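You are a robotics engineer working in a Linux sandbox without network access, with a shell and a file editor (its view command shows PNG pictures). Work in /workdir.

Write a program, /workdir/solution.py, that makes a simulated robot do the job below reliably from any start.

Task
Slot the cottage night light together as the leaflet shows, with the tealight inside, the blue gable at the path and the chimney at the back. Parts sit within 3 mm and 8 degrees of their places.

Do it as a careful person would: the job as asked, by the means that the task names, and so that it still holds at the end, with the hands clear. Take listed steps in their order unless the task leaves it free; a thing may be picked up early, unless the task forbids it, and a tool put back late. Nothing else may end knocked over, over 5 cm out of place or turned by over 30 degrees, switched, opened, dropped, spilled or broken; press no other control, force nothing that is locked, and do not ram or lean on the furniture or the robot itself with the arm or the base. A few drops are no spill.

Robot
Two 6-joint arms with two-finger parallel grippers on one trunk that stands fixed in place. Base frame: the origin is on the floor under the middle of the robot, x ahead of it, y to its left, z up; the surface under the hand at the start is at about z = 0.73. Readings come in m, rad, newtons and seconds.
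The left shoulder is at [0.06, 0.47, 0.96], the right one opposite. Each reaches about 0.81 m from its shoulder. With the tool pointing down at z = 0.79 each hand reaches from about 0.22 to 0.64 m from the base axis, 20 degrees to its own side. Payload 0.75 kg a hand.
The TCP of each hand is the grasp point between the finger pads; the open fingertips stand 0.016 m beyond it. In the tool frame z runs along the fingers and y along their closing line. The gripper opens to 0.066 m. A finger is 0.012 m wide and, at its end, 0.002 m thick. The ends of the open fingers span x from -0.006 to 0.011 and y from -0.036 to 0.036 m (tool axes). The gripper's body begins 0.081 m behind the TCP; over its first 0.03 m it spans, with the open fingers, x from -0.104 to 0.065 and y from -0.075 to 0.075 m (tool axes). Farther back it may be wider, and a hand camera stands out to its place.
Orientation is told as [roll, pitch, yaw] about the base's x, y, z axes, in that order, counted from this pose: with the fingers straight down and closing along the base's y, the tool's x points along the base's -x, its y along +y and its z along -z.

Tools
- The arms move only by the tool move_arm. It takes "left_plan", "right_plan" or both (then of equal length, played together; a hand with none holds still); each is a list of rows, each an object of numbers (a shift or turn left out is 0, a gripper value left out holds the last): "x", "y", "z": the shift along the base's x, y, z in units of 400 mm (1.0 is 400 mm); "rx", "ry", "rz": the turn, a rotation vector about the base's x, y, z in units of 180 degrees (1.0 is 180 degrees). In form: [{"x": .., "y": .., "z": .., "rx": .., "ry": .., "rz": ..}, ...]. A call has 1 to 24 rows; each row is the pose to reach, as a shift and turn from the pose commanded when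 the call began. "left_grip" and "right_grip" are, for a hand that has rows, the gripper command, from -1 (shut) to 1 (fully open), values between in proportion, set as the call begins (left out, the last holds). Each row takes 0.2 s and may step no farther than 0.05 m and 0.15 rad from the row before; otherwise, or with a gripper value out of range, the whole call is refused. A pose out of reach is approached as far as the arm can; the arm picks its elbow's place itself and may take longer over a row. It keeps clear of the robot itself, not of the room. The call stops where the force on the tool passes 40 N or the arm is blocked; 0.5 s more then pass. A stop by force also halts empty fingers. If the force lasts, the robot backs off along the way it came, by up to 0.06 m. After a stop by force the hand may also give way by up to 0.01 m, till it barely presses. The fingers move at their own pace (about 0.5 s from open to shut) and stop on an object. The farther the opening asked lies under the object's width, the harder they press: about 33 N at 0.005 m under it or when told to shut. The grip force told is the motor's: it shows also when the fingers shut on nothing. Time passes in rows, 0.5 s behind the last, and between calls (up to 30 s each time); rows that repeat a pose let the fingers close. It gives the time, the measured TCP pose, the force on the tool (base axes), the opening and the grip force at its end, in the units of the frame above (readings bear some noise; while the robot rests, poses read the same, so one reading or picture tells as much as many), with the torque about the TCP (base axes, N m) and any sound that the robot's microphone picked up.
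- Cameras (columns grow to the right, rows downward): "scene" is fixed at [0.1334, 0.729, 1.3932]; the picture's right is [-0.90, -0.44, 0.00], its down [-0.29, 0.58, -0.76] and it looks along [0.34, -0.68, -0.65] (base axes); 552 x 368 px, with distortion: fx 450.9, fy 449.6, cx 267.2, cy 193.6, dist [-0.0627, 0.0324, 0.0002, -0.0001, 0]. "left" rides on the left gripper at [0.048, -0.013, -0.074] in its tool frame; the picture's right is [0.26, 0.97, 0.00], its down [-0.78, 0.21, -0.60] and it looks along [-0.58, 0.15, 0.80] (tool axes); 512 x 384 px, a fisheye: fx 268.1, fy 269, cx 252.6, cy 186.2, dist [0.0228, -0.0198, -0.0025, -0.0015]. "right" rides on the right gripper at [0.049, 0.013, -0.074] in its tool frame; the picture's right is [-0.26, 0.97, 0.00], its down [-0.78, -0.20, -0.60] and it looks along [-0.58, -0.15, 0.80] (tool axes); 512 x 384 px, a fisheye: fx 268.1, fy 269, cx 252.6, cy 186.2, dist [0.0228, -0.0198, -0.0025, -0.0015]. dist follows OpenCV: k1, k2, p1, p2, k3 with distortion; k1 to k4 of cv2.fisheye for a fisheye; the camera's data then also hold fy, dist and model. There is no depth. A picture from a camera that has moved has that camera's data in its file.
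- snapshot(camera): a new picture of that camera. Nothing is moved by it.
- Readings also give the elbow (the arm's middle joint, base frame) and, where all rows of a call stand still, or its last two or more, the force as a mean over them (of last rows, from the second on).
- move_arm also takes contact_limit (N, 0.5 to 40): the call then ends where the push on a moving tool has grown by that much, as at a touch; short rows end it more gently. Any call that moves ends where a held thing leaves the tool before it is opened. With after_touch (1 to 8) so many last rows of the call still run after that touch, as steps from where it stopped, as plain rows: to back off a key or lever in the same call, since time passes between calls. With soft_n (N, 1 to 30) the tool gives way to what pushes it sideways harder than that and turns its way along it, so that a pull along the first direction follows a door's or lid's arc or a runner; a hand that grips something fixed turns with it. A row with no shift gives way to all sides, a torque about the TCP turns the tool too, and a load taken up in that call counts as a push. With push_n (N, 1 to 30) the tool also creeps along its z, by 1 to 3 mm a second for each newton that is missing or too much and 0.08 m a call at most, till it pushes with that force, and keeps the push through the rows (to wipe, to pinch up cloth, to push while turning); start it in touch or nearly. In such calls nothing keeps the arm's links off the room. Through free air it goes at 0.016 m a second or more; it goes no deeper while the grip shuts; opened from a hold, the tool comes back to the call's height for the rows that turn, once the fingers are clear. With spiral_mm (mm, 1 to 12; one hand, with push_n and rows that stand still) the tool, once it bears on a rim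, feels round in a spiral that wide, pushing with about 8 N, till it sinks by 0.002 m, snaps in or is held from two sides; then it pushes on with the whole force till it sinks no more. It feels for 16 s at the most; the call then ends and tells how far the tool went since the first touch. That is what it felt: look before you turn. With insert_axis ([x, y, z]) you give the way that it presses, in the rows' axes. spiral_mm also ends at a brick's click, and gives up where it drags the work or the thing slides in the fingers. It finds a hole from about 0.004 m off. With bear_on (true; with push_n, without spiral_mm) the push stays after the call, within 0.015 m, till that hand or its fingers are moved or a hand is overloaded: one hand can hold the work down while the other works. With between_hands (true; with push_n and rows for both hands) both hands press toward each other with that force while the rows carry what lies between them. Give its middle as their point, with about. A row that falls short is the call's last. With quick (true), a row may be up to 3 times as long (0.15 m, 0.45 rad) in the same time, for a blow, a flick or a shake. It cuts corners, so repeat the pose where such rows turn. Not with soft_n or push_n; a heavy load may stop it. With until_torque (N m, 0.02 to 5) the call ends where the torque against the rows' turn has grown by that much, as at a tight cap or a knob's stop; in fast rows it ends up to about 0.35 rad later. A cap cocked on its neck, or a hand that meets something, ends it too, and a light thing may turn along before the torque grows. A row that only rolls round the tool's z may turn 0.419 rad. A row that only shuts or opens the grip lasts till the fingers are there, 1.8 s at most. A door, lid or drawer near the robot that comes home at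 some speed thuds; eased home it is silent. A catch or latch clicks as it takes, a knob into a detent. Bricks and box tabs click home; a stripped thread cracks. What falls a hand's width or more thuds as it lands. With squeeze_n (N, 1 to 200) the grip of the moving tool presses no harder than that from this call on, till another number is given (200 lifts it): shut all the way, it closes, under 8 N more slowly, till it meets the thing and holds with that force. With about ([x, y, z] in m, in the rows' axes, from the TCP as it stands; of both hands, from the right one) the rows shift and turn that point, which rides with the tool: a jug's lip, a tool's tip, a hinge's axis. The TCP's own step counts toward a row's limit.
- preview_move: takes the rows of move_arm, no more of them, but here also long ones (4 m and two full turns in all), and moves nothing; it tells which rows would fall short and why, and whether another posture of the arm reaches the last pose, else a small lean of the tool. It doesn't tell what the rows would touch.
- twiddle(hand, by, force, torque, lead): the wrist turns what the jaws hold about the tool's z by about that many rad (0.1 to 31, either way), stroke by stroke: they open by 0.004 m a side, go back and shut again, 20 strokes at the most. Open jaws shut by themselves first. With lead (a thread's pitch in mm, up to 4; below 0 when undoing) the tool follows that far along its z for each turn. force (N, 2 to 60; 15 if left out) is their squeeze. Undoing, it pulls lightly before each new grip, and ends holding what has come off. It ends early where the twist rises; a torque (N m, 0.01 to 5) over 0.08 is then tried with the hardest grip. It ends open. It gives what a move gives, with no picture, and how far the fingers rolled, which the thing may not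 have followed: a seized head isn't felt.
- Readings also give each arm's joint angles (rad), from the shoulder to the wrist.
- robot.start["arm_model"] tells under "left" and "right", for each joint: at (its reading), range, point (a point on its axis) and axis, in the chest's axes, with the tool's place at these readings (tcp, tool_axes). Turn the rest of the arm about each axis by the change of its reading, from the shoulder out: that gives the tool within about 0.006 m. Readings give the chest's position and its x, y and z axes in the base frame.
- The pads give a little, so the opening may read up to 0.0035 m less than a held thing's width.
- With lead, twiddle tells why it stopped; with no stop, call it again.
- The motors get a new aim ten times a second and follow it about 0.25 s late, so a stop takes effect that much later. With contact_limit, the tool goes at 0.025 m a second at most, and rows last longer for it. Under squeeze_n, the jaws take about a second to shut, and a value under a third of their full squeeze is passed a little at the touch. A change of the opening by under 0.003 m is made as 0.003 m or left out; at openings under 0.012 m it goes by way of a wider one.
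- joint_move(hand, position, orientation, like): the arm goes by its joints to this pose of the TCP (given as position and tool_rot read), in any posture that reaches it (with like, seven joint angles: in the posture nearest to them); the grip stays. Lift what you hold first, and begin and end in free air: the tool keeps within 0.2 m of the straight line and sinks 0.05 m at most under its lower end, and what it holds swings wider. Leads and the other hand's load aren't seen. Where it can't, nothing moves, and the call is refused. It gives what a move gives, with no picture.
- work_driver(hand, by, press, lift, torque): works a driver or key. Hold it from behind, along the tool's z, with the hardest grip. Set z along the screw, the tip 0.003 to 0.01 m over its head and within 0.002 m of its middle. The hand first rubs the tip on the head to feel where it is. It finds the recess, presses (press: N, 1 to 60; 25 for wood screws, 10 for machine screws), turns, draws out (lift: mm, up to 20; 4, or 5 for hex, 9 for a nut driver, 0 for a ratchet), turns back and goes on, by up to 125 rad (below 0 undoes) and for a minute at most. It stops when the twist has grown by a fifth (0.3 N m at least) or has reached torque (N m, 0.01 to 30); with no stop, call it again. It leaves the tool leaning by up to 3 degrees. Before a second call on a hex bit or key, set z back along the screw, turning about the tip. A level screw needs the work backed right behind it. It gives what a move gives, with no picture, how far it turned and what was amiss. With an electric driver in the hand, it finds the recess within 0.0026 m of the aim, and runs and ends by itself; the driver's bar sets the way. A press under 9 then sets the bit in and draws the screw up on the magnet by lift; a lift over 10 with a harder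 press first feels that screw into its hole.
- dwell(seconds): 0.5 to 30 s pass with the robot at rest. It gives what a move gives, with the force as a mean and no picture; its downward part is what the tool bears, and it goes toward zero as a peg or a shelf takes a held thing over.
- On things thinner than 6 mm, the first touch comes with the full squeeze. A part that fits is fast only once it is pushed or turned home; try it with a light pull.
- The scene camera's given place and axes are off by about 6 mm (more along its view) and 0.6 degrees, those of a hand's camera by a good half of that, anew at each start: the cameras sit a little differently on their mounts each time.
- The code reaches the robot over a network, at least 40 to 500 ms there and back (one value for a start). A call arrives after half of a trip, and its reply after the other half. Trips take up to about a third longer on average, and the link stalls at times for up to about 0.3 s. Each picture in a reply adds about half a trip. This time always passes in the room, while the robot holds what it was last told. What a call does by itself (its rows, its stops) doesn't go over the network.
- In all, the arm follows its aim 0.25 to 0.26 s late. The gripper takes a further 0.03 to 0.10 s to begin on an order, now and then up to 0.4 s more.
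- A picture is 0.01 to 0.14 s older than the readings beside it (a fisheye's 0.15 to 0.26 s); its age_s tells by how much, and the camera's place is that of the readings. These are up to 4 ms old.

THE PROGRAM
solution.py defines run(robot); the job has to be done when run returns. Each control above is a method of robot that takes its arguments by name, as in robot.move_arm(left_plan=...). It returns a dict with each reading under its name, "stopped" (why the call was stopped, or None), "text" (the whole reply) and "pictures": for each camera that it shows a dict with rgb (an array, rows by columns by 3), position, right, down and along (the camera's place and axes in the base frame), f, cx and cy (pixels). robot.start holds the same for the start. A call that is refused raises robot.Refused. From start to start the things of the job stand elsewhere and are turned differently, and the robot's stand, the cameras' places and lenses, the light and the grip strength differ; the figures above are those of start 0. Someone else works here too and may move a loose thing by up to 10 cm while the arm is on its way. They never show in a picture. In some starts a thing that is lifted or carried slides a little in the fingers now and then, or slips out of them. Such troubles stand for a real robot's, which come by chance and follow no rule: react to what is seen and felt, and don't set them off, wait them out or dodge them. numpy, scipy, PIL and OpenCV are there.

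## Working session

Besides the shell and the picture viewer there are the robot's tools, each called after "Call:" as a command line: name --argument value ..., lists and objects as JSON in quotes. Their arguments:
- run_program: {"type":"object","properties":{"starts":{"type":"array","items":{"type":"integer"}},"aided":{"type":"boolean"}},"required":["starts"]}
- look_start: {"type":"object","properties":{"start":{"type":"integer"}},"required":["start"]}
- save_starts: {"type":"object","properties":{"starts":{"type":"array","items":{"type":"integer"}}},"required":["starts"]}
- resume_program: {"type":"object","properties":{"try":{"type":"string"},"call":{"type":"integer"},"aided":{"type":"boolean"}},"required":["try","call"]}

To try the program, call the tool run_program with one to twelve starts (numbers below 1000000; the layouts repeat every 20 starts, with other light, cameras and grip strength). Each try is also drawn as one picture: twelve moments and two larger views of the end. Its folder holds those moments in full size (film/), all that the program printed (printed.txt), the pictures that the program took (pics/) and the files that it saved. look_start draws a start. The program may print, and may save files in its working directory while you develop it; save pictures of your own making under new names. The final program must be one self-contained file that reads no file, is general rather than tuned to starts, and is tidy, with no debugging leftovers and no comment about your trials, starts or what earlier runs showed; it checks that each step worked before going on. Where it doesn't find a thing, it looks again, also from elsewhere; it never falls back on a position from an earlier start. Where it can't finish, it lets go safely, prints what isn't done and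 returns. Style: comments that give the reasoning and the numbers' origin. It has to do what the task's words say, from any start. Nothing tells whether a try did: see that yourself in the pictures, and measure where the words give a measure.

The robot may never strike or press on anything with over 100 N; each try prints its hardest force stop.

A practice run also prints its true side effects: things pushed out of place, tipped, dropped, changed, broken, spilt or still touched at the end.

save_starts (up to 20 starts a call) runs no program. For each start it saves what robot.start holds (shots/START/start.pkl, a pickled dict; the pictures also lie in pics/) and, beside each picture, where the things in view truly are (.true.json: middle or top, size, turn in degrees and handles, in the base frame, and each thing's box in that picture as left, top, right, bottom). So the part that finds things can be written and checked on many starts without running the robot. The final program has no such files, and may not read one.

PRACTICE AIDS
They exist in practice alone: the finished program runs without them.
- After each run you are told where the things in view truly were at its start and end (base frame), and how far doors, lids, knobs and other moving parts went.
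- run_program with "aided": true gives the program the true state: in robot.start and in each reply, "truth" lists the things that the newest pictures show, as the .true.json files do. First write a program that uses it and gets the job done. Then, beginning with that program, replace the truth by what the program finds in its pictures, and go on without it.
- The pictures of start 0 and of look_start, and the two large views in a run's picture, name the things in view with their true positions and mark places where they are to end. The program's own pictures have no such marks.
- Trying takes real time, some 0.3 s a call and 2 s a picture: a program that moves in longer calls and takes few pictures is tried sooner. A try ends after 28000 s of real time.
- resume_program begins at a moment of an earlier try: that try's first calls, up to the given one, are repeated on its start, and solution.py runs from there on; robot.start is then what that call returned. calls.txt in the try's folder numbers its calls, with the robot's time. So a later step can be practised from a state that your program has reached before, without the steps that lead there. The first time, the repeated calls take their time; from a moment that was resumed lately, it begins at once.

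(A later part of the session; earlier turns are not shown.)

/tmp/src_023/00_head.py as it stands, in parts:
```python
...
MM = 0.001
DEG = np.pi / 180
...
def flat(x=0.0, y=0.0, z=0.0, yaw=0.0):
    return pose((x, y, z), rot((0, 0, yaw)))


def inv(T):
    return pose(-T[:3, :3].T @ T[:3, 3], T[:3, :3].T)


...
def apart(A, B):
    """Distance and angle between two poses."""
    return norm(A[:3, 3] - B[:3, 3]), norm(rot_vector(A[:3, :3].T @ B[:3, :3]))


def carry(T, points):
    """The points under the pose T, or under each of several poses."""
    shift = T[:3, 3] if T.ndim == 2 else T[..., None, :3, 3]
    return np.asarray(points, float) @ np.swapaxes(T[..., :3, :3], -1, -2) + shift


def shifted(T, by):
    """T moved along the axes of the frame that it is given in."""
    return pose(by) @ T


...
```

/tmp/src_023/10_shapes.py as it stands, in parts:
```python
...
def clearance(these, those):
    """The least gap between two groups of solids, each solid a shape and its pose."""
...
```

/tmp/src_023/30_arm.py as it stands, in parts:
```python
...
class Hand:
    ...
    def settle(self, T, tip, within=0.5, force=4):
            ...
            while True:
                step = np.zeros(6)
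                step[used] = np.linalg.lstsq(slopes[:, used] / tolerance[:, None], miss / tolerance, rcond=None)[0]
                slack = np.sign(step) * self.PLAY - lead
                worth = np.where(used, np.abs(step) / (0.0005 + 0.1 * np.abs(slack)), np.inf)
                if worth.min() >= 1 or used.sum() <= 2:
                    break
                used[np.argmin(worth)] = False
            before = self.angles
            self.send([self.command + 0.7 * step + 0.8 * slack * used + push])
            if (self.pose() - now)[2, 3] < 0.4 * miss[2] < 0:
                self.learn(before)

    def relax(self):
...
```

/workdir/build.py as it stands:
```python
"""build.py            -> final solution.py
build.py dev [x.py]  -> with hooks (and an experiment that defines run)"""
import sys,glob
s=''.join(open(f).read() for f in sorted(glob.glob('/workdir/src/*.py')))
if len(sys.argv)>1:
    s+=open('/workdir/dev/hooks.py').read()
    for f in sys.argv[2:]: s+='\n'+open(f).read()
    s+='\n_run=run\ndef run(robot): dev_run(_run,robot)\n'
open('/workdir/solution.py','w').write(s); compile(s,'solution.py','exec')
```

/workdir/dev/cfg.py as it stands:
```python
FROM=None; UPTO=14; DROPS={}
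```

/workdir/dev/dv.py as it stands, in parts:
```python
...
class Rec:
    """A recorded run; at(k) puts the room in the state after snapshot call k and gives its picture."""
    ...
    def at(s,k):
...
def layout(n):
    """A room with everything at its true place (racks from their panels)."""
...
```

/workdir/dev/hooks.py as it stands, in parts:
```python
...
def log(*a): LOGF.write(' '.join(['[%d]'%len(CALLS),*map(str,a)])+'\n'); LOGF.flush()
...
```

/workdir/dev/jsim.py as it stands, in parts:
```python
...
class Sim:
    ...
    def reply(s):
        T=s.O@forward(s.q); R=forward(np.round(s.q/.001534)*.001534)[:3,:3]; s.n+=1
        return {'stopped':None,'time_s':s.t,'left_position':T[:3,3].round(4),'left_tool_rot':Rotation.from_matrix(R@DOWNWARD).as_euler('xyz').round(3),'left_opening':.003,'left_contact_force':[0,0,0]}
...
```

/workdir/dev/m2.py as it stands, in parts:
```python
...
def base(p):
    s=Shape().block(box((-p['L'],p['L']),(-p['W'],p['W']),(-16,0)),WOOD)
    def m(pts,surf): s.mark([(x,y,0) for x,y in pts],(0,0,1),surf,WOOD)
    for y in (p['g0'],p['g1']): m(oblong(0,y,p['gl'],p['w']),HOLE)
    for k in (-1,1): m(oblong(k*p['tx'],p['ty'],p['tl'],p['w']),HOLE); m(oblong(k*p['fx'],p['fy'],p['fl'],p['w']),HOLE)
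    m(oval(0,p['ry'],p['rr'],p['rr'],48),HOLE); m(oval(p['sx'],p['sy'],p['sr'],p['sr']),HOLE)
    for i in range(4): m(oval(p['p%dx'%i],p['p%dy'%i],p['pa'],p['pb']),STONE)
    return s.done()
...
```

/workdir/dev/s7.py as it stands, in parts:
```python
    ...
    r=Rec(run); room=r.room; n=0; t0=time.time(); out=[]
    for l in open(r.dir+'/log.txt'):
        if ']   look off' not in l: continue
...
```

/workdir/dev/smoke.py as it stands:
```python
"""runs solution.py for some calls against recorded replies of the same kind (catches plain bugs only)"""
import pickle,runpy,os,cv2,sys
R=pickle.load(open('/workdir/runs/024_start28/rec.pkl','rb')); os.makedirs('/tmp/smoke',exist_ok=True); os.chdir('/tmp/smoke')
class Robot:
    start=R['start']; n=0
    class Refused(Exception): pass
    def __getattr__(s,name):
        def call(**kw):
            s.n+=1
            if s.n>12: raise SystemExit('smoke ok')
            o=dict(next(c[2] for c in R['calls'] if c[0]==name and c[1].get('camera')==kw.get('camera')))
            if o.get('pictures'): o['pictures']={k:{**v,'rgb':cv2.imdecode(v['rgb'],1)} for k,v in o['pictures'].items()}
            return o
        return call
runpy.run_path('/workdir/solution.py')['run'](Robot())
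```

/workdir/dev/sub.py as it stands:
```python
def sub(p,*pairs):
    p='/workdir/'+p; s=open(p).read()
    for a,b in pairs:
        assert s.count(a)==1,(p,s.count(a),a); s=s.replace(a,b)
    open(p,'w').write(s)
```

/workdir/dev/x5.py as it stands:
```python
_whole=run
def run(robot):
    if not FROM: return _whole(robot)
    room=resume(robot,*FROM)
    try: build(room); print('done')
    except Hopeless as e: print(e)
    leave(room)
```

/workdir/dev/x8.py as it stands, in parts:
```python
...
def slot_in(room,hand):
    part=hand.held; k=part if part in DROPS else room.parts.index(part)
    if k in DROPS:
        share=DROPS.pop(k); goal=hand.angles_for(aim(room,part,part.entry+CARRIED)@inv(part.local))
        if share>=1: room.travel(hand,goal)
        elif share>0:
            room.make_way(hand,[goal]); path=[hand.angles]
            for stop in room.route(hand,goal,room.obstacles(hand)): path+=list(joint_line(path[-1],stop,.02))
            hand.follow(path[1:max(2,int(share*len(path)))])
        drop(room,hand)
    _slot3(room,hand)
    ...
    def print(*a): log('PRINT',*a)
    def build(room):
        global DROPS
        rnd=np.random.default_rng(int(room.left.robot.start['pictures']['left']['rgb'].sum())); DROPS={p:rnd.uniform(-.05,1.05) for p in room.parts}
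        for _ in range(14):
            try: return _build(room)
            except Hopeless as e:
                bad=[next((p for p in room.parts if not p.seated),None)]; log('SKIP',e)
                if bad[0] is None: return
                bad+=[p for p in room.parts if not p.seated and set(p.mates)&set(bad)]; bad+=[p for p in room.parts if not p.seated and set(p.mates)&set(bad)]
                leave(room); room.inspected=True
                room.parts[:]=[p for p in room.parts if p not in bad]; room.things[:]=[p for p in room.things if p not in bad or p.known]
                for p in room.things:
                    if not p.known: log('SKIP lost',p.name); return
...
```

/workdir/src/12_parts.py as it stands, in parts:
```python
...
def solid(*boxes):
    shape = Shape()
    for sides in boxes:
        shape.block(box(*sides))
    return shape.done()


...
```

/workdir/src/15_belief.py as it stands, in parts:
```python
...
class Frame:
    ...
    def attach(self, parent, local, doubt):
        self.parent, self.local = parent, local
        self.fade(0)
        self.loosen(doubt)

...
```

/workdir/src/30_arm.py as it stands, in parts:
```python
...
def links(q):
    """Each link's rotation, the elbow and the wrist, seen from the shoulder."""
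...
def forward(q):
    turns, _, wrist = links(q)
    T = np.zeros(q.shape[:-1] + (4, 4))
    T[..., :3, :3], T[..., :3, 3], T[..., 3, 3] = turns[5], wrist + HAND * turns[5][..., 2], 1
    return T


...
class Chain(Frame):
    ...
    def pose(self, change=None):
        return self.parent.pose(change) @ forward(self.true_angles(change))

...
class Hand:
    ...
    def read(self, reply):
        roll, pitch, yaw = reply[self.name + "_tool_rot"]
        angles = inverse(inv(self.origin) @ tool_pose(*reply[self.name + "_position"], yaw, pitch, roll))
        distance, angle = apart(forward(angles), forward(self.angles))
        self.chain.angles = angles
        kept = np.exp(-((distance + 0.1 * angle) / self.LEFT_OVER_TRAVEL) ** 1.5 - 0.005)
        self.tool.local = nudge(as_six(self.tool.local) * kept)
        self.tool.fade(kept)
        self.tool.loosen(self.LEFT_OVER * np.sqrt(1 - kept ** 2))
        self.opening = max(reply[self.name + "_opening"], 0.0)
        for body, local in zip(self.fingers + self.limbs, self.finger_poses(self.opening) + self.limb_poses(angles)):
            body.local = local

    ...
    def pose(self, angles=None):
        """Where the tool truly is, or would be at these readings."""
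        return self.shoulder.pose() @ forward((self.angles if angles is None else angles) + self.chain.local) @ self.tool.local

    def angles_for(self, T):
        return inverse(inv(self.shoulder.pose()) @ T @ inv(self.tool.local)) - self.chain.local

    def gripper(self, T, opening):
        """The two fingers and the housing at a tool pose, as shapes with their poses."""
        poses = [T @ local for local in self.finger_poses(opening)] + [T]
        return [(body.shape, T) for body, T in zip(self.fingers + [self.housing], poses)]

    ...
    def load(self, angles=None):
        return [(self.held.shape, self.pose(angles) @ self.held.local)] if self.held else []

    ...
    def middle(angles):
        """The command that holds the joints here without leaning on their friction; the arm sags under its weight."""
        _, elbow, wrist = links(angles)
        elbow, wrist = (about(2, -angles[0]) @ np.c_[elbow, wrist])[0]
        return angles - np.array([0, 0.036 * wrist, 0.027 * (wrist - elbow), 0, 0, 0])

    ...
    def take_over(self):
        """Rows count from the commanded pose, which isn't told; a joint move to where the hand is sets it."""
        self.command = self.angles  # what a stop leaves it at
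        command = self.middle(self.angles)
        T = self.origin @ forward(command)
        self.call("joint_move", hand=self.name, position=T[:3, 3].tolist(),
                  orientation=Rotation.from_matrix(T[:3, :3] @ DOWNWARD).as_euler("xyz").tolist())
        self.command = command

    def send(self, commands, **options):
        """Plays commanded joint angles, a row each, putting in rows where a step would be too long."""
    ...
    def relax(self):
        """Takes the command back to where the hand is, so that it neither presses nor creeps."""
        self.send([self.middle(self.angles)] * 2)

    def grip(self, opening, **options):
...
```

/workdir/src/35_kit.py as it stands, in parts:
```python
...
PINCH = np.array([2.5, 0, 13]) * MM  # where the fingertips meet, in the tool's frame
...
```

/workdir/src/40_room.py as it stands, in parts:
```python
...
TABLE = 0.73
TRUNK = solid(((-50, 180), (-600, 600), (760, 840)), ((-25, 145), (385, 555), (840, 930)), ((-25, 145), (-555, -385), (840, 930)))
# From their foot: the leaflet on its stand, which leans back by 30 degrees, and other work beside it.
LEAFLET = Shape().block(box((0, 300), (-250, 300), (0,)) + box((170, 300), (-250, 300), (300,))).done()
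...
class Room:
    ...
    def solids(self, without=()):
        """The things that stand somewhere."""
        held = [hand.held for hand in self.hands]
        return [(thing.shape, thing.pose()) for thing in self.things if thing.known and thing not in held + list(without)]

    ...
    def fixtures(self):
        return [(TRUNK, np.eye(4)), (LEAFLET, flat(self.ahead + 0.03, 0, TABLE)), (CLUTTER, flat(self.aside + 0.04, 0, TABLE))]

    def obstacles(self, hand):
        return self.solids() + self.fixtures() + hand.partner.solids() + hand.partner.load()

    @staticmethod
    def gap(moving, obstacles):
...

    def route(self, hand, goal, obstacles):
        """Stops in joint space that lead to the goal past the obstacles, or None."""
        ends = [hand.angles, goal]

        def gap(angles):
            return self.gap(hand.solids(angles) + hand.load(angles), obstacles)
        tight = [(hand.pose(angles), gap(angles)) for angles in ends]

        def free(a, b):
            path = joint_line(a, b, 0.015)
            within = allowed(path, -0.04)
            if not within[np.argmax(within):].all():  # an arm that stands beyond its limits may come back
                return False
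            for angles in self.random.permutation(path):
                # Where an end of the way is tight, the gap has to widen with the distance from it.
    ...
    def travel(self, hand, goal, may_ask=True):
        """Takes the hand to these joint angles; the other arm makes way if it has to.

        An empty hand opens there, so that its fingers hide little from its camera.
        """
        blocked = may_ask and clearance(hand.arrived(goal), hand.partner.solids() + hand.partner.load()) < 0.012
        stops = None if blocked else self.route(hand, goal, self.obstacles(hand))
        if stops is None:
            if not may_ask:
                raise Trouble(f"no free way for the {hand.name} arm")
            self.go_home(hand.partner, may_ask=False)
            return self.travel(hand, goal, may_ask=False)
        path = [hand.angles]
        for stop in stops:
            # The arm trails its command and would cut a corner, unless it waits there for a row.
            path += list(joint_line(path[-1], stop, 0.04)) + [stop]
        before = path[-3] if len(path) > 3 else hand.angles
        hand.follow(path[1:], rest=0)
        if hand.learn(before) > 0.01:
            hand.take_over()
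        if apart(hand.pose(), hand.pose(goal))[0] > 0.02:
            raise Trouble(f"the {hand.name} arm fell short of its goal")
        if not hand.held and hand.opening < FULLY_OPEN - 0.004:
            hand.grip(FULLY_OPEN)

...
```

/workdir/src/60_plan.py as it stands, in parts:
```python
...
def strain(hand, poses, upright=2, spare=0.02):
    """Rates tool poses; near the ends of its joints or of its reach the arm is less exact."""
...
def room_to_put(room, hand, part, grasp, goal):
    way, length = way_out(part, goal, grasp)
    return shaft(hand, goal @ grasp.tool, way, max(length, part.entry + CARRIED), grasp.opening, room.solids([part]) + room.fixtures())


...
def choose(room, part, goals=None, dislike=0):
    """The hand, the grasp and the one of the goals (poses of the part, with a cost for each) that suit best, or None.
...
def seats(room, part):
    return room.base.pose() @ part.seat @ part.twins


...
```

```bash
cd /workdir/dev; export OMP_NUM_THREADS=1 OPENBLAS_NUM_THREADS=1; cat > t2.py <<'E'
from dv import *
for run,k in (('031_start54',732),('031_start59',1122)):
    r=Rec(run); r.at(max(j for j in r.R['states'] if j<k)); room=r.room
    for h in room.hands: h.read(r.calls[k-2][2] if r.calls[k-2][0]!='snapshot' else r.calls[k-3][2])
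    name,_,a,c0,cs,b,o,opt,_=next(m for m in r.R['moves'] if m[1]>=k); h=room.hands[name=='right']
    print(run,name,len(cs),re if 0 else '',[l for l in r.calls[k-1][2]['text'].split('\n') if 'out of reach' in l])
    for q in cs[::1 if len(cs)<12 else 3]:
        S=h.solids(q); O=h.partner.solids()
        G=np.array([[clearance([s],[t]) for t in O+[(TRUNK,np.eye(4))]] for s in S])*1e3
        # the same by nominal kinematics
        def nominal(x,q): return x.gripper(x.origin@forward(q),x.opening)+[(bd.shape,x.origin@T) for bd,T in zip(x.limbs,[pose(turn=links(q)[0][1]),pose(links(q)[1],links(q)[0][2])])]
        N=np.array([[clearance([s],[t]) for t in nominal(h.partner,h.partner.angles)+[(TRUNK,np.eye(4))]] for s in nominal(h,q)])*1e3
        print('  %.0f'%G.min(),np.unravel_index(G.argmin(),G.shape)[0],np.unravel_index(G.argmin(),G.shape)[1],'nominal %.0f'%N.min(),h.pose(q)[:3,3]*1e3)
E
python t2.py | cut -c1-200; python -c "
import pickle;R=pickle.load(open('/workdir/runs/031_start54/rec.pkl','rb'));print([k for k in R['calls'][0][2] if 'left' in k])"; grep -n 'like' /workdir/dev/x*.py /workdir/dev/smoke.py | head -5
```

```text
031_start54 right 10  ['right hand out of reach, approached as far as the arm can: row 6 (row 6: the arm would meet the other arm; short by 0.01 m and 0.017 rad)']
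  50 0 0 nominal 50 [244.77 -48.67 905.77]
  50 0 0 nominal 50 [271.75 -41.02 897.92]
  41 2 2 nominal 36 [299.11 -34.86 889.72]
  25 2 2 nominal 15 [326.96 -30.3  881.43]
  17 2 2 nominal 7 [355.36 -27.55 873.31]
  16 2 2 nominal 5 [384.29 -26.89 865.59]
  20 2 4 nominal 12 [413.71 -28.62 858.47]
  32 1 2 nominal 24 [443.45 -33.09 852.13]
  42 1 2 nominal 34 [473.25 -40.66 846.69]
  42 1 2 nominal 34 [473.25 -40.66 846.69]
031_start59 right 1  ["right hand out of reach, approached as far as the arm can: row 1 (row 1: the arm would meet the robot's body; short by 0.003 m and 0.0 rad)"]
  4 2 5 nominal -3 [260.15  17.71 765.17]
['left_position', 'left_tool_rot', 'left_contact_force', 'left_wrist_torque', 'left_opening', 'left_grasp_force', 'left_joint angles', 'left_elbow']
```

```bash
cd /workdir/dev; export OMP_NUM_THREADS=1 OPENBLAS_NUM_THREADS=1; cat > t2.py <<'E'
from dv import *
import collections
# nominal clearance to the trunk over all recorded moves, by step
for run in sorted(glob.glob('/workdir/runs/031_*')):
    r=Rec(run.split('/')[-1]); room=r.room; out=collections.defaultdict(lambda:50)
    marks=[(int(l[1:l.index(']')]),l.split('MARK step ')[1].strip()[:7]) for l in open(run+'/log.txt') if 'MARK step' in l]
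    for name,k,a,c0,cs,b,o,opt,_ in r.R['moves']:
        x=room.hands[name=='right']; T=x.origin@forward(b)
        if T[0,3]>.36: continue
        g=clearance(x.gripper(T,o),[(TRUNK,np.eye(4))])*1e3
        tag=([m for kk,m in marks if kk<=k] or ['survey'])[-1]+name[0]; out[tag]=min(out[tag],g)
    print(run[-2:],{k:round(v) for k,v in out.items() if v<15})
E
python t2.py | cut -c1-200; cat p5.py
```

```text
54 {'pointedr': 8}
55 {}
56 {'pointedr': 10, 'snowmanr': 5}
57 {'snowmanr': 9}
58 {'tealighl': 8, 'pointedr': 7, 'snowmanr': 2}
59 {'pointedr': 3, 'snowmanr': -3}
60 {'pointedr': 11, 'snowmanr': 6}
61 {'pointedr': 4, 'snowmanr': 5}
62 {'pointedr': 8, 'snowmanr': 7}
63 {'pointedr': 13, 'snowmanr': 8}
64 {'pointedr': 9, 'snowmanr': 6, 'fencel': 13}
65 {'pointedr': 10, 'snowmanr': 4}
"""plan-only run through a layout"""
from dv import *
for n in eval(sys.argv[1]):
    room=layout(n); out='%d'%n; t=time.time()
    def put(p,T): p.attach(room.table,inv(room.table.pose())@T,np.zeros(6))
    def dry_park(p,way):
        goals,d=parking_spots(room,p,way); c=choose(room,p,goals,d)
        if c: put(p,goals[c[2]]); return ' PARK %s %s(%d,%d)'%(p.name[:4],c[0].name[0],*goals[c[2]][:2,3]*1e3)
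        return ' NOPARK '+p.name
    for _ in range(8):
        d,a=apart(room.base.pose(),building_site(room))
        if d<.012 and a<5*DEG: break
        way=base_way(room); ps=[p for p in loose_parts(room) if base_gap(way,p).min()<.02]
        if ps: out+=dry_park(ps[0],way); continue
        h,g,c=base_hold(room,way); out+=' drag %s%.0f'%(h.name[0],g.width*1e3); put(room.base,way[c-1])
    for p in room.parts:
        if not p.known: continue
        c=choose(room,p,seats(room,p))
        if c is None and not p.home: out+=dry_park(p,room.base.pose()[None]); c=choose(room,p,seats(room,p))
        if c is None: out+=' | %s NONE'%p.name[:4]; g=0
        else:
            h,G,g=c; k=best_goal(room,h,p,G,seats(room,p)); B=seats(room,p)[g]@G.tool
            out+=' %s%s%.0f'%(p.name[:2],h.name[0].upper(),np.arccos(-B[2,2])/DEG)+('!!' if k is None else '')
        p.attach(room.base,p.seat@p.twins[g],np.zeros(6)); p.seated=True; p.racked=False
    print(out,'%.0fs'%(time.time()-t),flush=True)
```

```bash
cd /workdir/dev; export OMP_NUM_THREADS=1 OPENBLAS_NUM_THREADS=1; python - <<'E'
from sub import sub
sub('src/40_room.py',('''TRUNK = solid(((-50, 180), (-600, 600), (760, 840)), ((-25, 145), (385, 555), (840, 930)), ((-25, 145), (-555, -385), (840, 930)))
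''','''# The robot keeps its arms off itself by their readings, which are off by a centimetre or more. So the
# trunk's plate is taken to be 0.01 m larger than it is, and the arms stay farther from each other than from things.
TRUNK = solid(((-50, 190), (-600, 600), (760, 850)), ((-25, 145), (385, 555), (840, 930)), ((-25, 145), (-555, -385), (840, 930)))
ARM_GAP = 0.03
'''),
('''    def obstacles(self, hand):
        return self.solids() + self.fixtures() + hand.partner.solids() + hand.partner.load()

''',''),
('''    def route(self, hand, goal, obstacles):
        """Stops in joint space that lead to the goal past the obstacles, or None."""
        ends = [hand.angles, goal]

        def gap(angles):
            return self.gap(hand.solids(angles) + hand.load(angles), obstacles)
''','''    def route(self, hand, goal):
        """Stops in joint space that lead to the goal past all things and the other arm, or None."""
        ends, things, other = [hand.angles, goal], self.solids() + self.fixtures(), hand.partner.solids() + hand.partner.load()

        def gap(angles):
            moving = hand.solids(angles) + hand.load(angles)
            return min(self.gap(moving, things), clearance(moving, other) - max(0, ARM_GAP - self.margin))
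'''),
('self.route(hand, goal, self.obstacles(hand))','self.route(hand, goal)'))
sub('dev/x8.py',('room.route(hand,goal,room.obstacles(hand))','room.route(hand,goal)'))
sub('src/30_arm.py',('''        self.opening = max(reply[self.name + "_opening"], 0.0)
''','''        self.opening, self.posture = max(reply[self.name + "_opening"], 0.0), list(reply[self.name + "_joint angles"])
'''),('''hand=self.name, position=T[:3, 3].tolist(),''','''hand=self.name, position=T[:3, 3].tolist(), like=self.posture,'''),
('''        self.send([self.middle(self.angles)] * 2)
''','''        before = self.angles
        self.send([self.middle(before)] * 2)
        if apart(forward(before), forward(self.angles))[0] > 0.003:  # then the command isn't where it is reckoned to be
            self.take_over()
'''))
E
grep -n 'obstacles(' ../src/* *.py | grep -v '^c\|^p[1-4]' | head; sed -i "s|out+=' %s%s%.0f'%(p.name\[:2\],h.name\[0\].upper(),np.arccos(-B\[2,2\])/DEG)|out+=(' %s%s%.0f/%.1f'%(p.name[:2],h.name[0].upper(),np.arccos(-B[2,2])/DEG,1e3*room_to_put(room,h,p,G,seats(room,p)[g])) if p.name[:2] in ('po','sn','fe') else '')|" p5.py; (python p5.py "range(10)" > /tmp/a.txt & python p5.py "range(10,20)" > /tmp/b.txt; wait); cat /tmp/a.txt /tmp/b.txt | grep -v missing | sed 's/ drag [lr][0-9]*//g; s/ PARK [a-z]* [lr]([-0-9,]*)/ P/g' | cut -c1-150
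```

```text
0 | poin NONE poR32/6.2 snR0/4.0 feL16/3.4 feL0/8.8 7s
1 P | poin NONE poR32/6.2 snR0/4.0 feL12/1.5 feL4/8.5 8s
2 P | poin NONE poR32/6.2 snR0/4.0 feL12/1.5 feL4/8.7 7s
3 | poin NONE poR32/6.2 snR0/4.0 feL16/3.4 feL4/8.5 7s
4 | poin NONE poR32/6.2 P snR0/4.0 feL12/1.5 feL4/8.5 10s
5 | poin NONE poR32/6.2 snR0/4.0 feL16/3.4 feL4/8.5 7s
6 | poin NONE poR32/6.2 snR0/4.0 feL12/1.5 feL4/8.7 6s
7 | poin NONE poR32/6.2 P snR0/4.0 feL12/1.2 feL4/8.5 11s
8 P P | poin NONE poR32/6.2 P snR0/4.0 feL12/1.5 feL4/8.7 12s
9 P | poin NONE poR32/6.2 snR0/4.0 feL12/1.5 feL8/8.5 9s
10 | poin NONE poR32/6.2 snR0/4.0 feL12/1.2 feL4/8.7 7s
11 P | poin NONE poR32/6.2 P snR0/4.0 feL12/1.2 feL4/8.7 13s
12 P | poin NONE poR32/6.2 snR0/4.0 feL16/3.4 feL4/8.5 9s
13 P | poin NONE poR32/6.2 snR0/4.0 feL12/1.5 feL4/8.5 8s
14 | poin NONE poR32/6.2 snR0/4.0 feL12/1.5 feL4/8.5 7s
15 P P | poin NONE poR32/6.2 snR0/4.0 feL16/3.4 feL0/8.7 9s
16 P | poin NONE poR32/6.2 snR0/4.0 feL12/1.5 feL4/8.7 8s
17 | poin NONE poR32/6.2 snR0/4.0 feL16/3.4 feL4/8.5 7s
18 | poin NONE poR32/6.2 snR0/4.0 feL12/1.5 feL4/8.7 7s
19 P | poin NONE poR32/6.2 snR0/4.0 feL12/1.2 feL4/8.7 8s
```

```bash
cd /workdir/dev; export OMP_NUM_THREADS=1 OPENBLAS_NUM_THREADS=1; python - <<'E'
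from sub import sub
sub('src/40_room.py',('''# The robot keeps its arms off itself by their readings, which are off by a centimetre or more. So the
# trunk's plate is taken to be 0.01 m larger than it is, and the arms stay farther from each other than from things.
TRUNK = solid(((-50, 190), (-600, 600), (760, 850)), ((-25, 145), (385, 555), (840, 930)), ((-25, 145), (-555, -385), (840, 930)))
ARM_GAP = 0.03
''','''ARM_GAP = 0.03  # the robot keeps its arms apart by their readings, which are off by a centimetre or more
TRUNK = solid(((-50, 180), (-600, 600), (760, 840)), ((-25, 145), (385, 555), (840, 930)), ((-25, 145), (-555, -385), (840, 930)))
'''))
E
cat > p6.py <<'E'
"""plans against the base's actual place"""
from dv import *
for x,y,yaw in eval(sys.argv[1]):
    room=layout(3); room.base.attach(room.table,inv(room.table.pose())@flat(x*MM,y*MM,.746,yaw*DEG),np.zeros(6)); out='%d %d %+d:'%(x,y,yaw)
    room.racks[0].local=shifted(room.racks[0].local,(0,.05,0))
    for p in room.parts:
        c=choose(room,p,seats(room,p)); g=0
        if c is None: out+=' %s-NONE'%p.name[:4]
        else:
            h,G,g=c; B=seats(room,p)[g]@G.tool; tr=clearance(h.gripper(B,G.opening),[(TRUNK,np.eye(4))])*1e3; gap=1e3*room_to_put(room,h,p,G,seats(room,p)[g]); st=strain(h,B,0)
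            if tr<15 or gap<3 or st>.9: out+=' %s%s%.0f(t%.0f g%.1f s%.1f)'%(p.name[:2],h.name[0].upper(),np.arccos(-B[2,2])/DEG,tr,gap,st)
        p.attach(room.base,p.seat@p.twins[g],np.zeros(6)); p.seated=True; p.racked=False
    print(out,flush=True)
E
(python p6.py "[(x,50,w) for x in (333,339,345,351) for w in (-5,0,5)]" > /tmp/a.txt & python p6.py "[(x,50,w) for x in (357,363,369) for w in (-5,0,5)]+[(350,38,0),(350,62,0),(350,20,0)]" > /tmp/b.txt; wait); cat /tmp/a.txt /tmp/b.txt | grep -v missing | cut -c1-170
```

```text
333 50 -5: poR20(t10 g6.3 s0.1) snR10(t6 g4.3 s0.1)
333 50 +0: poR20(t10 g6.3 s0.1) snR10(t6 g4.3 s0.1)
333 50 +5: teR20(t13 g4.7 s0.3) poR20(t10 g6.3 s0.1) snR10(t6 g4.3 s0.1)
339 50 -5: poR20(t10 g6.3 s0.1) snR10(t6 g4.3 s0.1)
339 50 +0: poR20(t10 g6.3 s0.1) snR10(t6 g4.3 s0.1)
339 50 +5: poR20(t10 g6.3 s0.1) snR10(t6 g4.3 s0.1)
345 50 -5: poR20(t10 g6.3 s0.1) snR10(t6 g4.3 s0.1)
345 50 +0: poR20(t10 g6.3 s0.1) snR10(t6 g4.3 s0.1)
345 50 +5: poR20(t11 g6.3 s0.1) snR10(t6 g4.3 s0.1)
351 50 -5: poR20(t11 g6.3 s0.1) snR10(t6 g4.3 s0.2) feL12(t50 g1.5 s0.8)
351 50 +0: poR20(t13 g6.3 s0.1) snR10(t6 g4.3 s0.1) feL12(t50 g1.5 s0.8)
351 50 +5: poR32(t50 g6.2 s1.1) snR10(t6 g4.3 s0.1) feL12(t50 g1.5 s0.9)
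357 50 -5: poR20(t15 g6.3 s0.1) snR10(t5 g4.3 s0.2) feL12(t50 g1.2 s0.8)
357 50 +0: snR10(t6 g4.3 s0.1) feL12(t50 g1.2 s0.9)
357 50 +5: poR32(t50 g6.2 s1.3) snR10(t6 g4.3 s0.1) feL12(t50 g1.2 s1.0)
363 50 -5: snR10(t5 g4.3 s0.2) feL12(t50 g1.2 s1.0)
363 50 +0: snR10(t6 g4.3 s0.2) feL12(t50 g1.2 s1.1)
363 50 +5: poR38(t50 g4.5 s1.0) snR10(t5 g4.3 s0.1) feL12(t50 g1.2 s1.2)
369 50 -5: snR10(t5 g4.3 s0.2) feL12(t50 g1.2 s1.2)
369 50 +0: poR32(t50 g6.2 s1.1) snR10(t5 g4.3 s0.2) feL20(t50 g1.2 s1.0)
369 50 +5: snR10(t5 g4.3 s0.1) feL20(t50 g1.2 s1.1)
350 38 +0: poR20(t12 g6.3 s0.1) feL12(t50 g1.2 s1.3)
350 62 +0: poR20(t12 g6.3 s0.1) poR32(t50 g6.2 s0.9) snR10(t6 g4.3 s0.2)
350 20 +0: poR20(t12 g6.3 s0.1) fenc-NONE
```

```bash
cd /workdir/dev; export OMP_NUM_THREADS=1 OPENBLAS_NUM_THREADS=1; cat > t2.py <<'E'
from dv import *
for x,y in ((351,50),(345,40),(350,20)):
    room=layout(3); room.base.attach(room.table,inv(room.table.pose())@flat(x*MM,y*MM,.746,0),np.zeros(6))
    for p in room.parts[:-2]: p.attach(room.base,p.seat,np.zeros(6)); p.seated=True; p.racked=False
    p=room.parts[-2]; h=room.left; rows=[]
    for G in p.grasps:
        if G.makeshift: continue
        for goal in seats(room,p):
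            B=goal@G.tool; st=strain(h,B)
            if np.isfinite(st):
                S=h.solids(h.angles_for(B),G.opening); O=[t for t in room.things if t is not p]
                M=np.array([[clearance([s],[(t.shape,t.pose())]) for t in O] for s in S])*1e3; i,j=np.unravel_index(M.argmin(),M.shape)
                rows.append((-round(M.min(),1),'lean%.0f x%.0f'%(np.degrees(np.arctan2(B[0,2],-B[2,2])),(carry(B,PINCH)-goal[:3,3])[0]*1e3),'st%.1f'%st,['f','f','hous','u','fa'][i],O[j].name,'take%.1f'%strain(h,p.pose()@G.tool)))
    print(x,y); [print('  ',*r) for r in sorted(rows)[:6]]
E
python t2.py | grep -v missing; for s in $(seq 54 65); do grep -E 'come_down left fence' ../runs/031_start$s/log.txt | head -1 | awk '{printf "%s ",$NF}'; done
```

```text
351 50
   -7.7 lean12 x13 st1.3 f roof take0.3
   -7.7 lean12 x13 st1.3 f roof take0.7
   -6.0 lean12 x12 st1.1 f roof take0.2
   -6.0 lean12 x12 st1.1 f roof take0.7
   -5.4 lean16 x13 st0.9 f roof take0.3
   -5.4 lean16 x13 st0.9 f roof take0.7
345 40
   -7.7 lean12 x13 st1.7 f roof take0.3
   -7.7 lean12 x13 st1.7 f roof take0.7
   -6.0 lean12 x12 st1.5 f roof take0.2
   -6.0 lean12 x12 st1.5 f roof take0.7
   -5.4 lean16 x13 st1.2 f roof take0.3
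   -5.4 lean16 x13 st1.2 f roof take0.7
350 20
   0.0 lean24 x13 st1.8 f roof take0.4
   0.0 lean24 x13 st1.8 f roof take0.7
   0.4 lean16 x-12 st1.7 f roof take0.3
   0.4 lean16 x-12 st1.7 f roof take0.7
   0.4 lean20 x0 st1.6 f roof take0.2
   0.4 lean20 x0 st1.6 f roof take0.7
12 16 16 8 12 12 8 12 12 12 12 12 
```

```bash
cd /workdir; export OMP_NUM_THREADS=1 OPENBLAS_NUM_THREADS=1; echo "FROM=None; UPTO=1; DROPS={}" > dev/cfg.py; python build.py dev dev/cfg.py dev/x5.py; python dev/smoke.py 2>&1 | tail -3; cat dev/smoke.py
```

```text
the right arm fell short of its goal
the right arm fell short of its goal
smoke ok
"""runs solution.py for some calls against recorded replies of the same kind (catches plain bugs only)"""
import pickle,runpy,os,cv2,sys
R=pickle.load(open('/workdir/runs/024_start28/rec.pkl','rb')); os.makedirs('/tmp/smoke',exist_ok=True); os.chdir('/tmp/smoke')
class Robot:
    start=R['start']; n=0
    class Refused(Exception): pass
    def __getattr__(s,name):
        def call(**kw):
            s.n+=1
            if s.n>12: raise SystemExit('smoke ok')
            o=dict(next(c[2] for c in R['calls'] if c[0]==name and c[1].get('camera')==kw.get('camera')))
            if o.get('pictures'): o['pictures']={k:{**v,'rgb':cv2.imdecode(v['rgb'],1)} for k,v in o['pictures'].items()}
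            return o
        return call
runpy.run_path('/workdir/solution.py')['run'](Robot())
```

```bash
cd /workdir; export OMP_NUM_THREADS=1 OPENBLAS_NUM_THREADS=1; echo "FROM=None; UPTO=14; DROPS='all'" > dev/cfg.py; sed -i 's/DROPS={p:rnd.uniform(-.05,1.05) for p in room.parts}/DROPS={p:rnd.uniform(.15,.85) for p in room.parts if p.home}/' dev/x8.py; python build.py dev dev/cfg.py dev/x5.py dev/x8.py; python dev/smoke.py 2>&1 | tail -1
```

```text
smoke ok
```

Call:
run_program --starts '[66,67,68]' --aided true

```text
start 66: the program ran to its end; ended at 2980 s after 1510 calls; force stops 0; side effects: none; picture: runs/032_start66/film.png
truly, at the start (base frame, m): cottage base middle [0.474, 0.018, 0.738], turned -83.0 degrees; door gable middle [0.564, 0.356, 0.783], turned -96.0 degrees; side wall panel middle [0.498, 0.363, 0.76], turned -96.0 degrees; tabbed tree half middle [0.434, 0.37, 0.769], turned -96.0 degrees; picket fence middle [0.373, 0.376, 0.753], turned -96.0 degrees; window gable middle [0.552, 0.237, 0.783], turned -96.0 degrees; side wall panel middle [0.485, 0.244, 0.76], turned -96.0 degrees; tabbed tree half middle [0.422, 0.25, 0.769], turned -96.0 degrees; picket fence middle [0.361, 0.256, 0.753], turned -96.0 degrees; pointed tree half middle [0.495, -0.365, 0.769], turned -90.0 degrees; pointed tree half middle [0.56, -0.365, 0.769], turned -90.0 degrees; battery tealight middle [0.353, -0.153, 0.756], turned 62.0 degrees; cottage roof middle [0.497, -0.191, 0.778], turned -11.0 degrees; chimney pot middle [0.617, -0.059, 0.743], turned -107.0 degrees; snowman figure middle [0.373, -0.466, 0.755], turned 127.0 degrees; wall board middle [0.462, 0.306, 0.736], turned -96.0 degrees
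truly, at the end (base frame, m): cottage base middle [0.342, 0.035, 0.738], turned 2.0 degrees; door gable middle [0.342, 0.025, 0.785], turned 2.0 degrees; side wall panel middle [0.306, 0.056, 0.772], turned -88.0 degrees; picket fence middle [0.389, 0.216, 0.761], turned 71.0 degrees; window gable middle [0.34, 0.089, 0.785], turned 3.0 degrees; side wall panel middle [0.453, 0.248, 0.744], turned -100.0 degrees; tabbed tree half middle [0.404, 0.08, 0.748], turned 110.0 degrees; picket fence middle [0.297, 0.163, 0.732], turned 140.0 degrees; pointed tree half middle [0.495, -0.365, 0.769], turned -90.0 degrees; pointed tree half middle [0.56, -0.365, 0.769], turned -90.0 degrees; battery tealight middle [0.357, -0.338, 0.762], turned 167.0 degrees; cottage roof middle [0.497, -0.191, 0.778], turned -11.0 degrees; snowman figure middle [0.269, 0.002, 0.762], turned -46.0 degrees; wall board middle [0.461, 0.307, 0.736], turned -96.0 degrees; roof board middle [0.465, -0.29, 0.736], turned -90.0 degrees; green test lead middle [0.569, -0.54, 0.733]

start 67: the program ran to its end; ended at 1990 s after 1060 calls; force stops 0; side effects: none; picture: runs/032_start67/film.png
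truly, at the start (base frame, m): cottage base middle [0.418, 0.105, 0.738], turned -90.0 degrees; door gable middle [0.52, 0.464, 0.783], turned -90.0 degrees; side wall panel middle [0.453, 0.464, 0.76], turned -90.0 degrees; tabbed tree half middle [0.389, 0.464, 0.769], turned -90.0 degrees; picket fence middle [0.328, 0.464, 0.753], turned -90.0 degrees; window gable middle [0.52, 0.344, 0.783], turned -90.0 degrees; side wall panel middle [0.453, 0.344, 0.76], turned -90.0 degrees; tabbed tree half middle [0.389, 0.344, 0.769], turned -90.0 degrees; picket fence middle [0.328, 0.344, 0.753], turned -90.0 degrees; pointed tree half middle [0.433, -0.282, 0.769], turned -94.0 degrees; pointed tree half middle [0.498, -0.287, 0.769], turned -94.0 degrees; battery tealight middle [0.352, -0.154, 0.762], turned -116.0 degrees; cottage roof middle [0.471, -0.164, 0.778], turned -94.0 degrees; chimney pot middle [0.364, -0.227, 0.755], turned -42.0 degrees; snowman figure middle [0.53, -0.048, 0.755], turned -165.0 degrees; roof board middle [0.408, -0.205, 0.736], turned -94.0 degrees
truly, at the end (base frame, m): cottage base middle [0.341, 0.048, 0.738], turned -1.0 degrees; door gable middle [0.341, 0.038, 0.785], turned 179.0 degrees; side wall panel middle [0.452, 0.464, 0.76], turned -89.0 degrees; tabbed tree half middle [0.271, -0.047, 0.74], turned 105.0 degrees; picket fence middle [0.405, -0.018, 0.755], turned 179.0 degrees; window gable middle [0.439, 0.28, 0.762], turned 50.0 degrees; side wall panel middle [0.455, 0.344, 0.76], turned -89.0 degrees; tabbed tree half middle [0.38, 0.177, 0.747], turned 152.0 degrees; picket fence middle [0.33, 0.342, 0.753], turned -89.0 degrees; pointed tree half middle [0.433, -0.282, 0.769], turned -94.0 degrees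; pointed tree half middle [0.498, -0.287, 0.769], turned -94.0 degrees; battery tealight middle [0.34, 0.07, 0.756], turned 154.0 degrees; cottage roof middle [0.472, -0.164, 0.778], turned -94.0 degrees; chimney pot middle [0.364, -0.227, 0.755], turned -42.0 degrees; snowman figure middle [0.265, 0.019, 0.762], turned -150.0 degrees; wall board middle [0.423, 0.404, 0.736], turned -89.0 degrees

start 68: the program ran to its end; ended at 3792 s after 1612 calls; force stops 1, the hardest at 40 N; side effects: none; picture: runs/032_start68/film.png
truly, at the start (base frame, m): cottage base middle [0.527, 0.037, 0.738], turned -97.0 degrees; door gable middle [0.555, 0.37, 0.783], turned -89.0 degrees; side wall panel middle [0.488, 0.369, 0.76], turned -89.0 degrees; tabbed tree half middle [0.425, 0.367, 0.769], turned -89.0 degrees; picket fence middle [0.363, 0.365, 0.753], turned -89.0 degrees; window gable middle [0.558, 0.25, 0.783], turned -89.0 degrees; side wall panel middle [0.491, 0.249, 0.76], turned -89.0 degrees; tabbed tree half middle [0.428, 0.247, 0.769], turned -89.0 degrees; picket fence middle [0.366, 0.246, 0.753], turned -89.0 degrees; pointed tree half middle [0.48, -0.372, 0.769], turned -86.0 degrees; pointed tree half middle [0.545, -0.368, 0.769], turned -86.0 degrees; battery tealight middle [0.376, -0.104, 0.75], turned 101.0 degrees; cottage roof middle [0.512, -0.21, 0.778], turned 134.0 degrees; chimney pot middle [0.357, -0.153, 0.739], turned -176.0 degrees; snowman figure middle [0.748, -0.386, 0.755], turned 21.0 degrees; wall board middle [0.46, 0.308, 0.736], turned -89.0 degrees
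truly, at the end (base frame, m): cottage base middle [0.342, 0.047, 0.738], turned -4.0 degrees; door gable middle [0.512, 0.297, 0.771], turned -88.0 degrees; side wall panel middle [0.487, 0.369, 0.76], turned -88.0 degrees; tabbed tree half middle [0.425, 0.367, 0.769], turned -88.0 degrees; picket fence middle [0.395, 0.178, 0.756], turned 58.0 degrees; window gable middle [0.561, 0.25, 0.783], turned 92.0 degrees; side wall panel middle [0.49, 0.249, 0.76], turned -88.0 degrees; tabbed tree half middle [0.432, 0.066, 0.771], turned -4.0 degrees; picket fence middle [0.376, 0.141, 0.758], turned 95.0 degrees; pointed tree half middle [0.48, -0.372, 0.769], turned -87.0 degrees; pointed tree half middle [0.432, 0.067, 0.782], turned -94.0 degrees; battery tealight middle [0.344, 0.069, 0.756], turned -98.0 degrees; cottage roof middle [0.512, -0.21, 0.778], turned 134.0 degrees; chimney pot middle [0.354, -0.321, 0.755], turned -174.0 degrees; snowman figure middle [0.265, 0.021, 0.762], turned 152.0 degrees; wall board middle [0.46, 0.308, 0.736], turned -88.0 degrees
```

```bash
cd /workdir; ls; ls src dev; wc -l src/*
```

```text
build.py
dev
old
pics
runs
shots
solution.py
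src
start0
v
dev:
b1.py
c1.py
c2.py
c3.py
c4.py
c5.py
c6.py
cfg.py
d1.py
d2.py
d3.py
d4.py
d5.py
dv.py
f1.py
f2.py
f3.py
f4.py
f5.py
geo.py
hooks.py
j1.py
jsim.py
kin.py
l1.py
lg.sh
m1.py
m2.py
m3.py
m4.py
m5.py
m6.py
mont.py
mv.py
p1.py
p2.py
p3.py
p4.py
p5.py
p6.py
pp.py
rc.py
replay.py
s1.py
s2.py
s3.py
s4.py
s5.py
s6.py
s7.py
smoke.py
sub.py
t1.py
t2.py
x1.py
x2.py
x3.py
x4.py
x5.py
x6.py
x7.py
x8.py
x_base.py

src:
00_head.py
10_shapes.py
12_parts.py
15_belief.py
20_vision.py
30_arm.py
35_kit.py
40_room.py
50_find.py
60_plan.py
65_work.py
70_job.py
   110 src/00_head.py
   206 src/10_shapes.py
   126 src/12_parts.py
    90 src/15_belief.py
   237 src/20_vision.py
   333 src/30_arm.py
   126 src/35_kit.py
   224 src/40_room.py
   268 src/50_find.py
   265 src/60_plan.py
   259 src/65_work.py
   237 src/70_job.py
  2481 total
```

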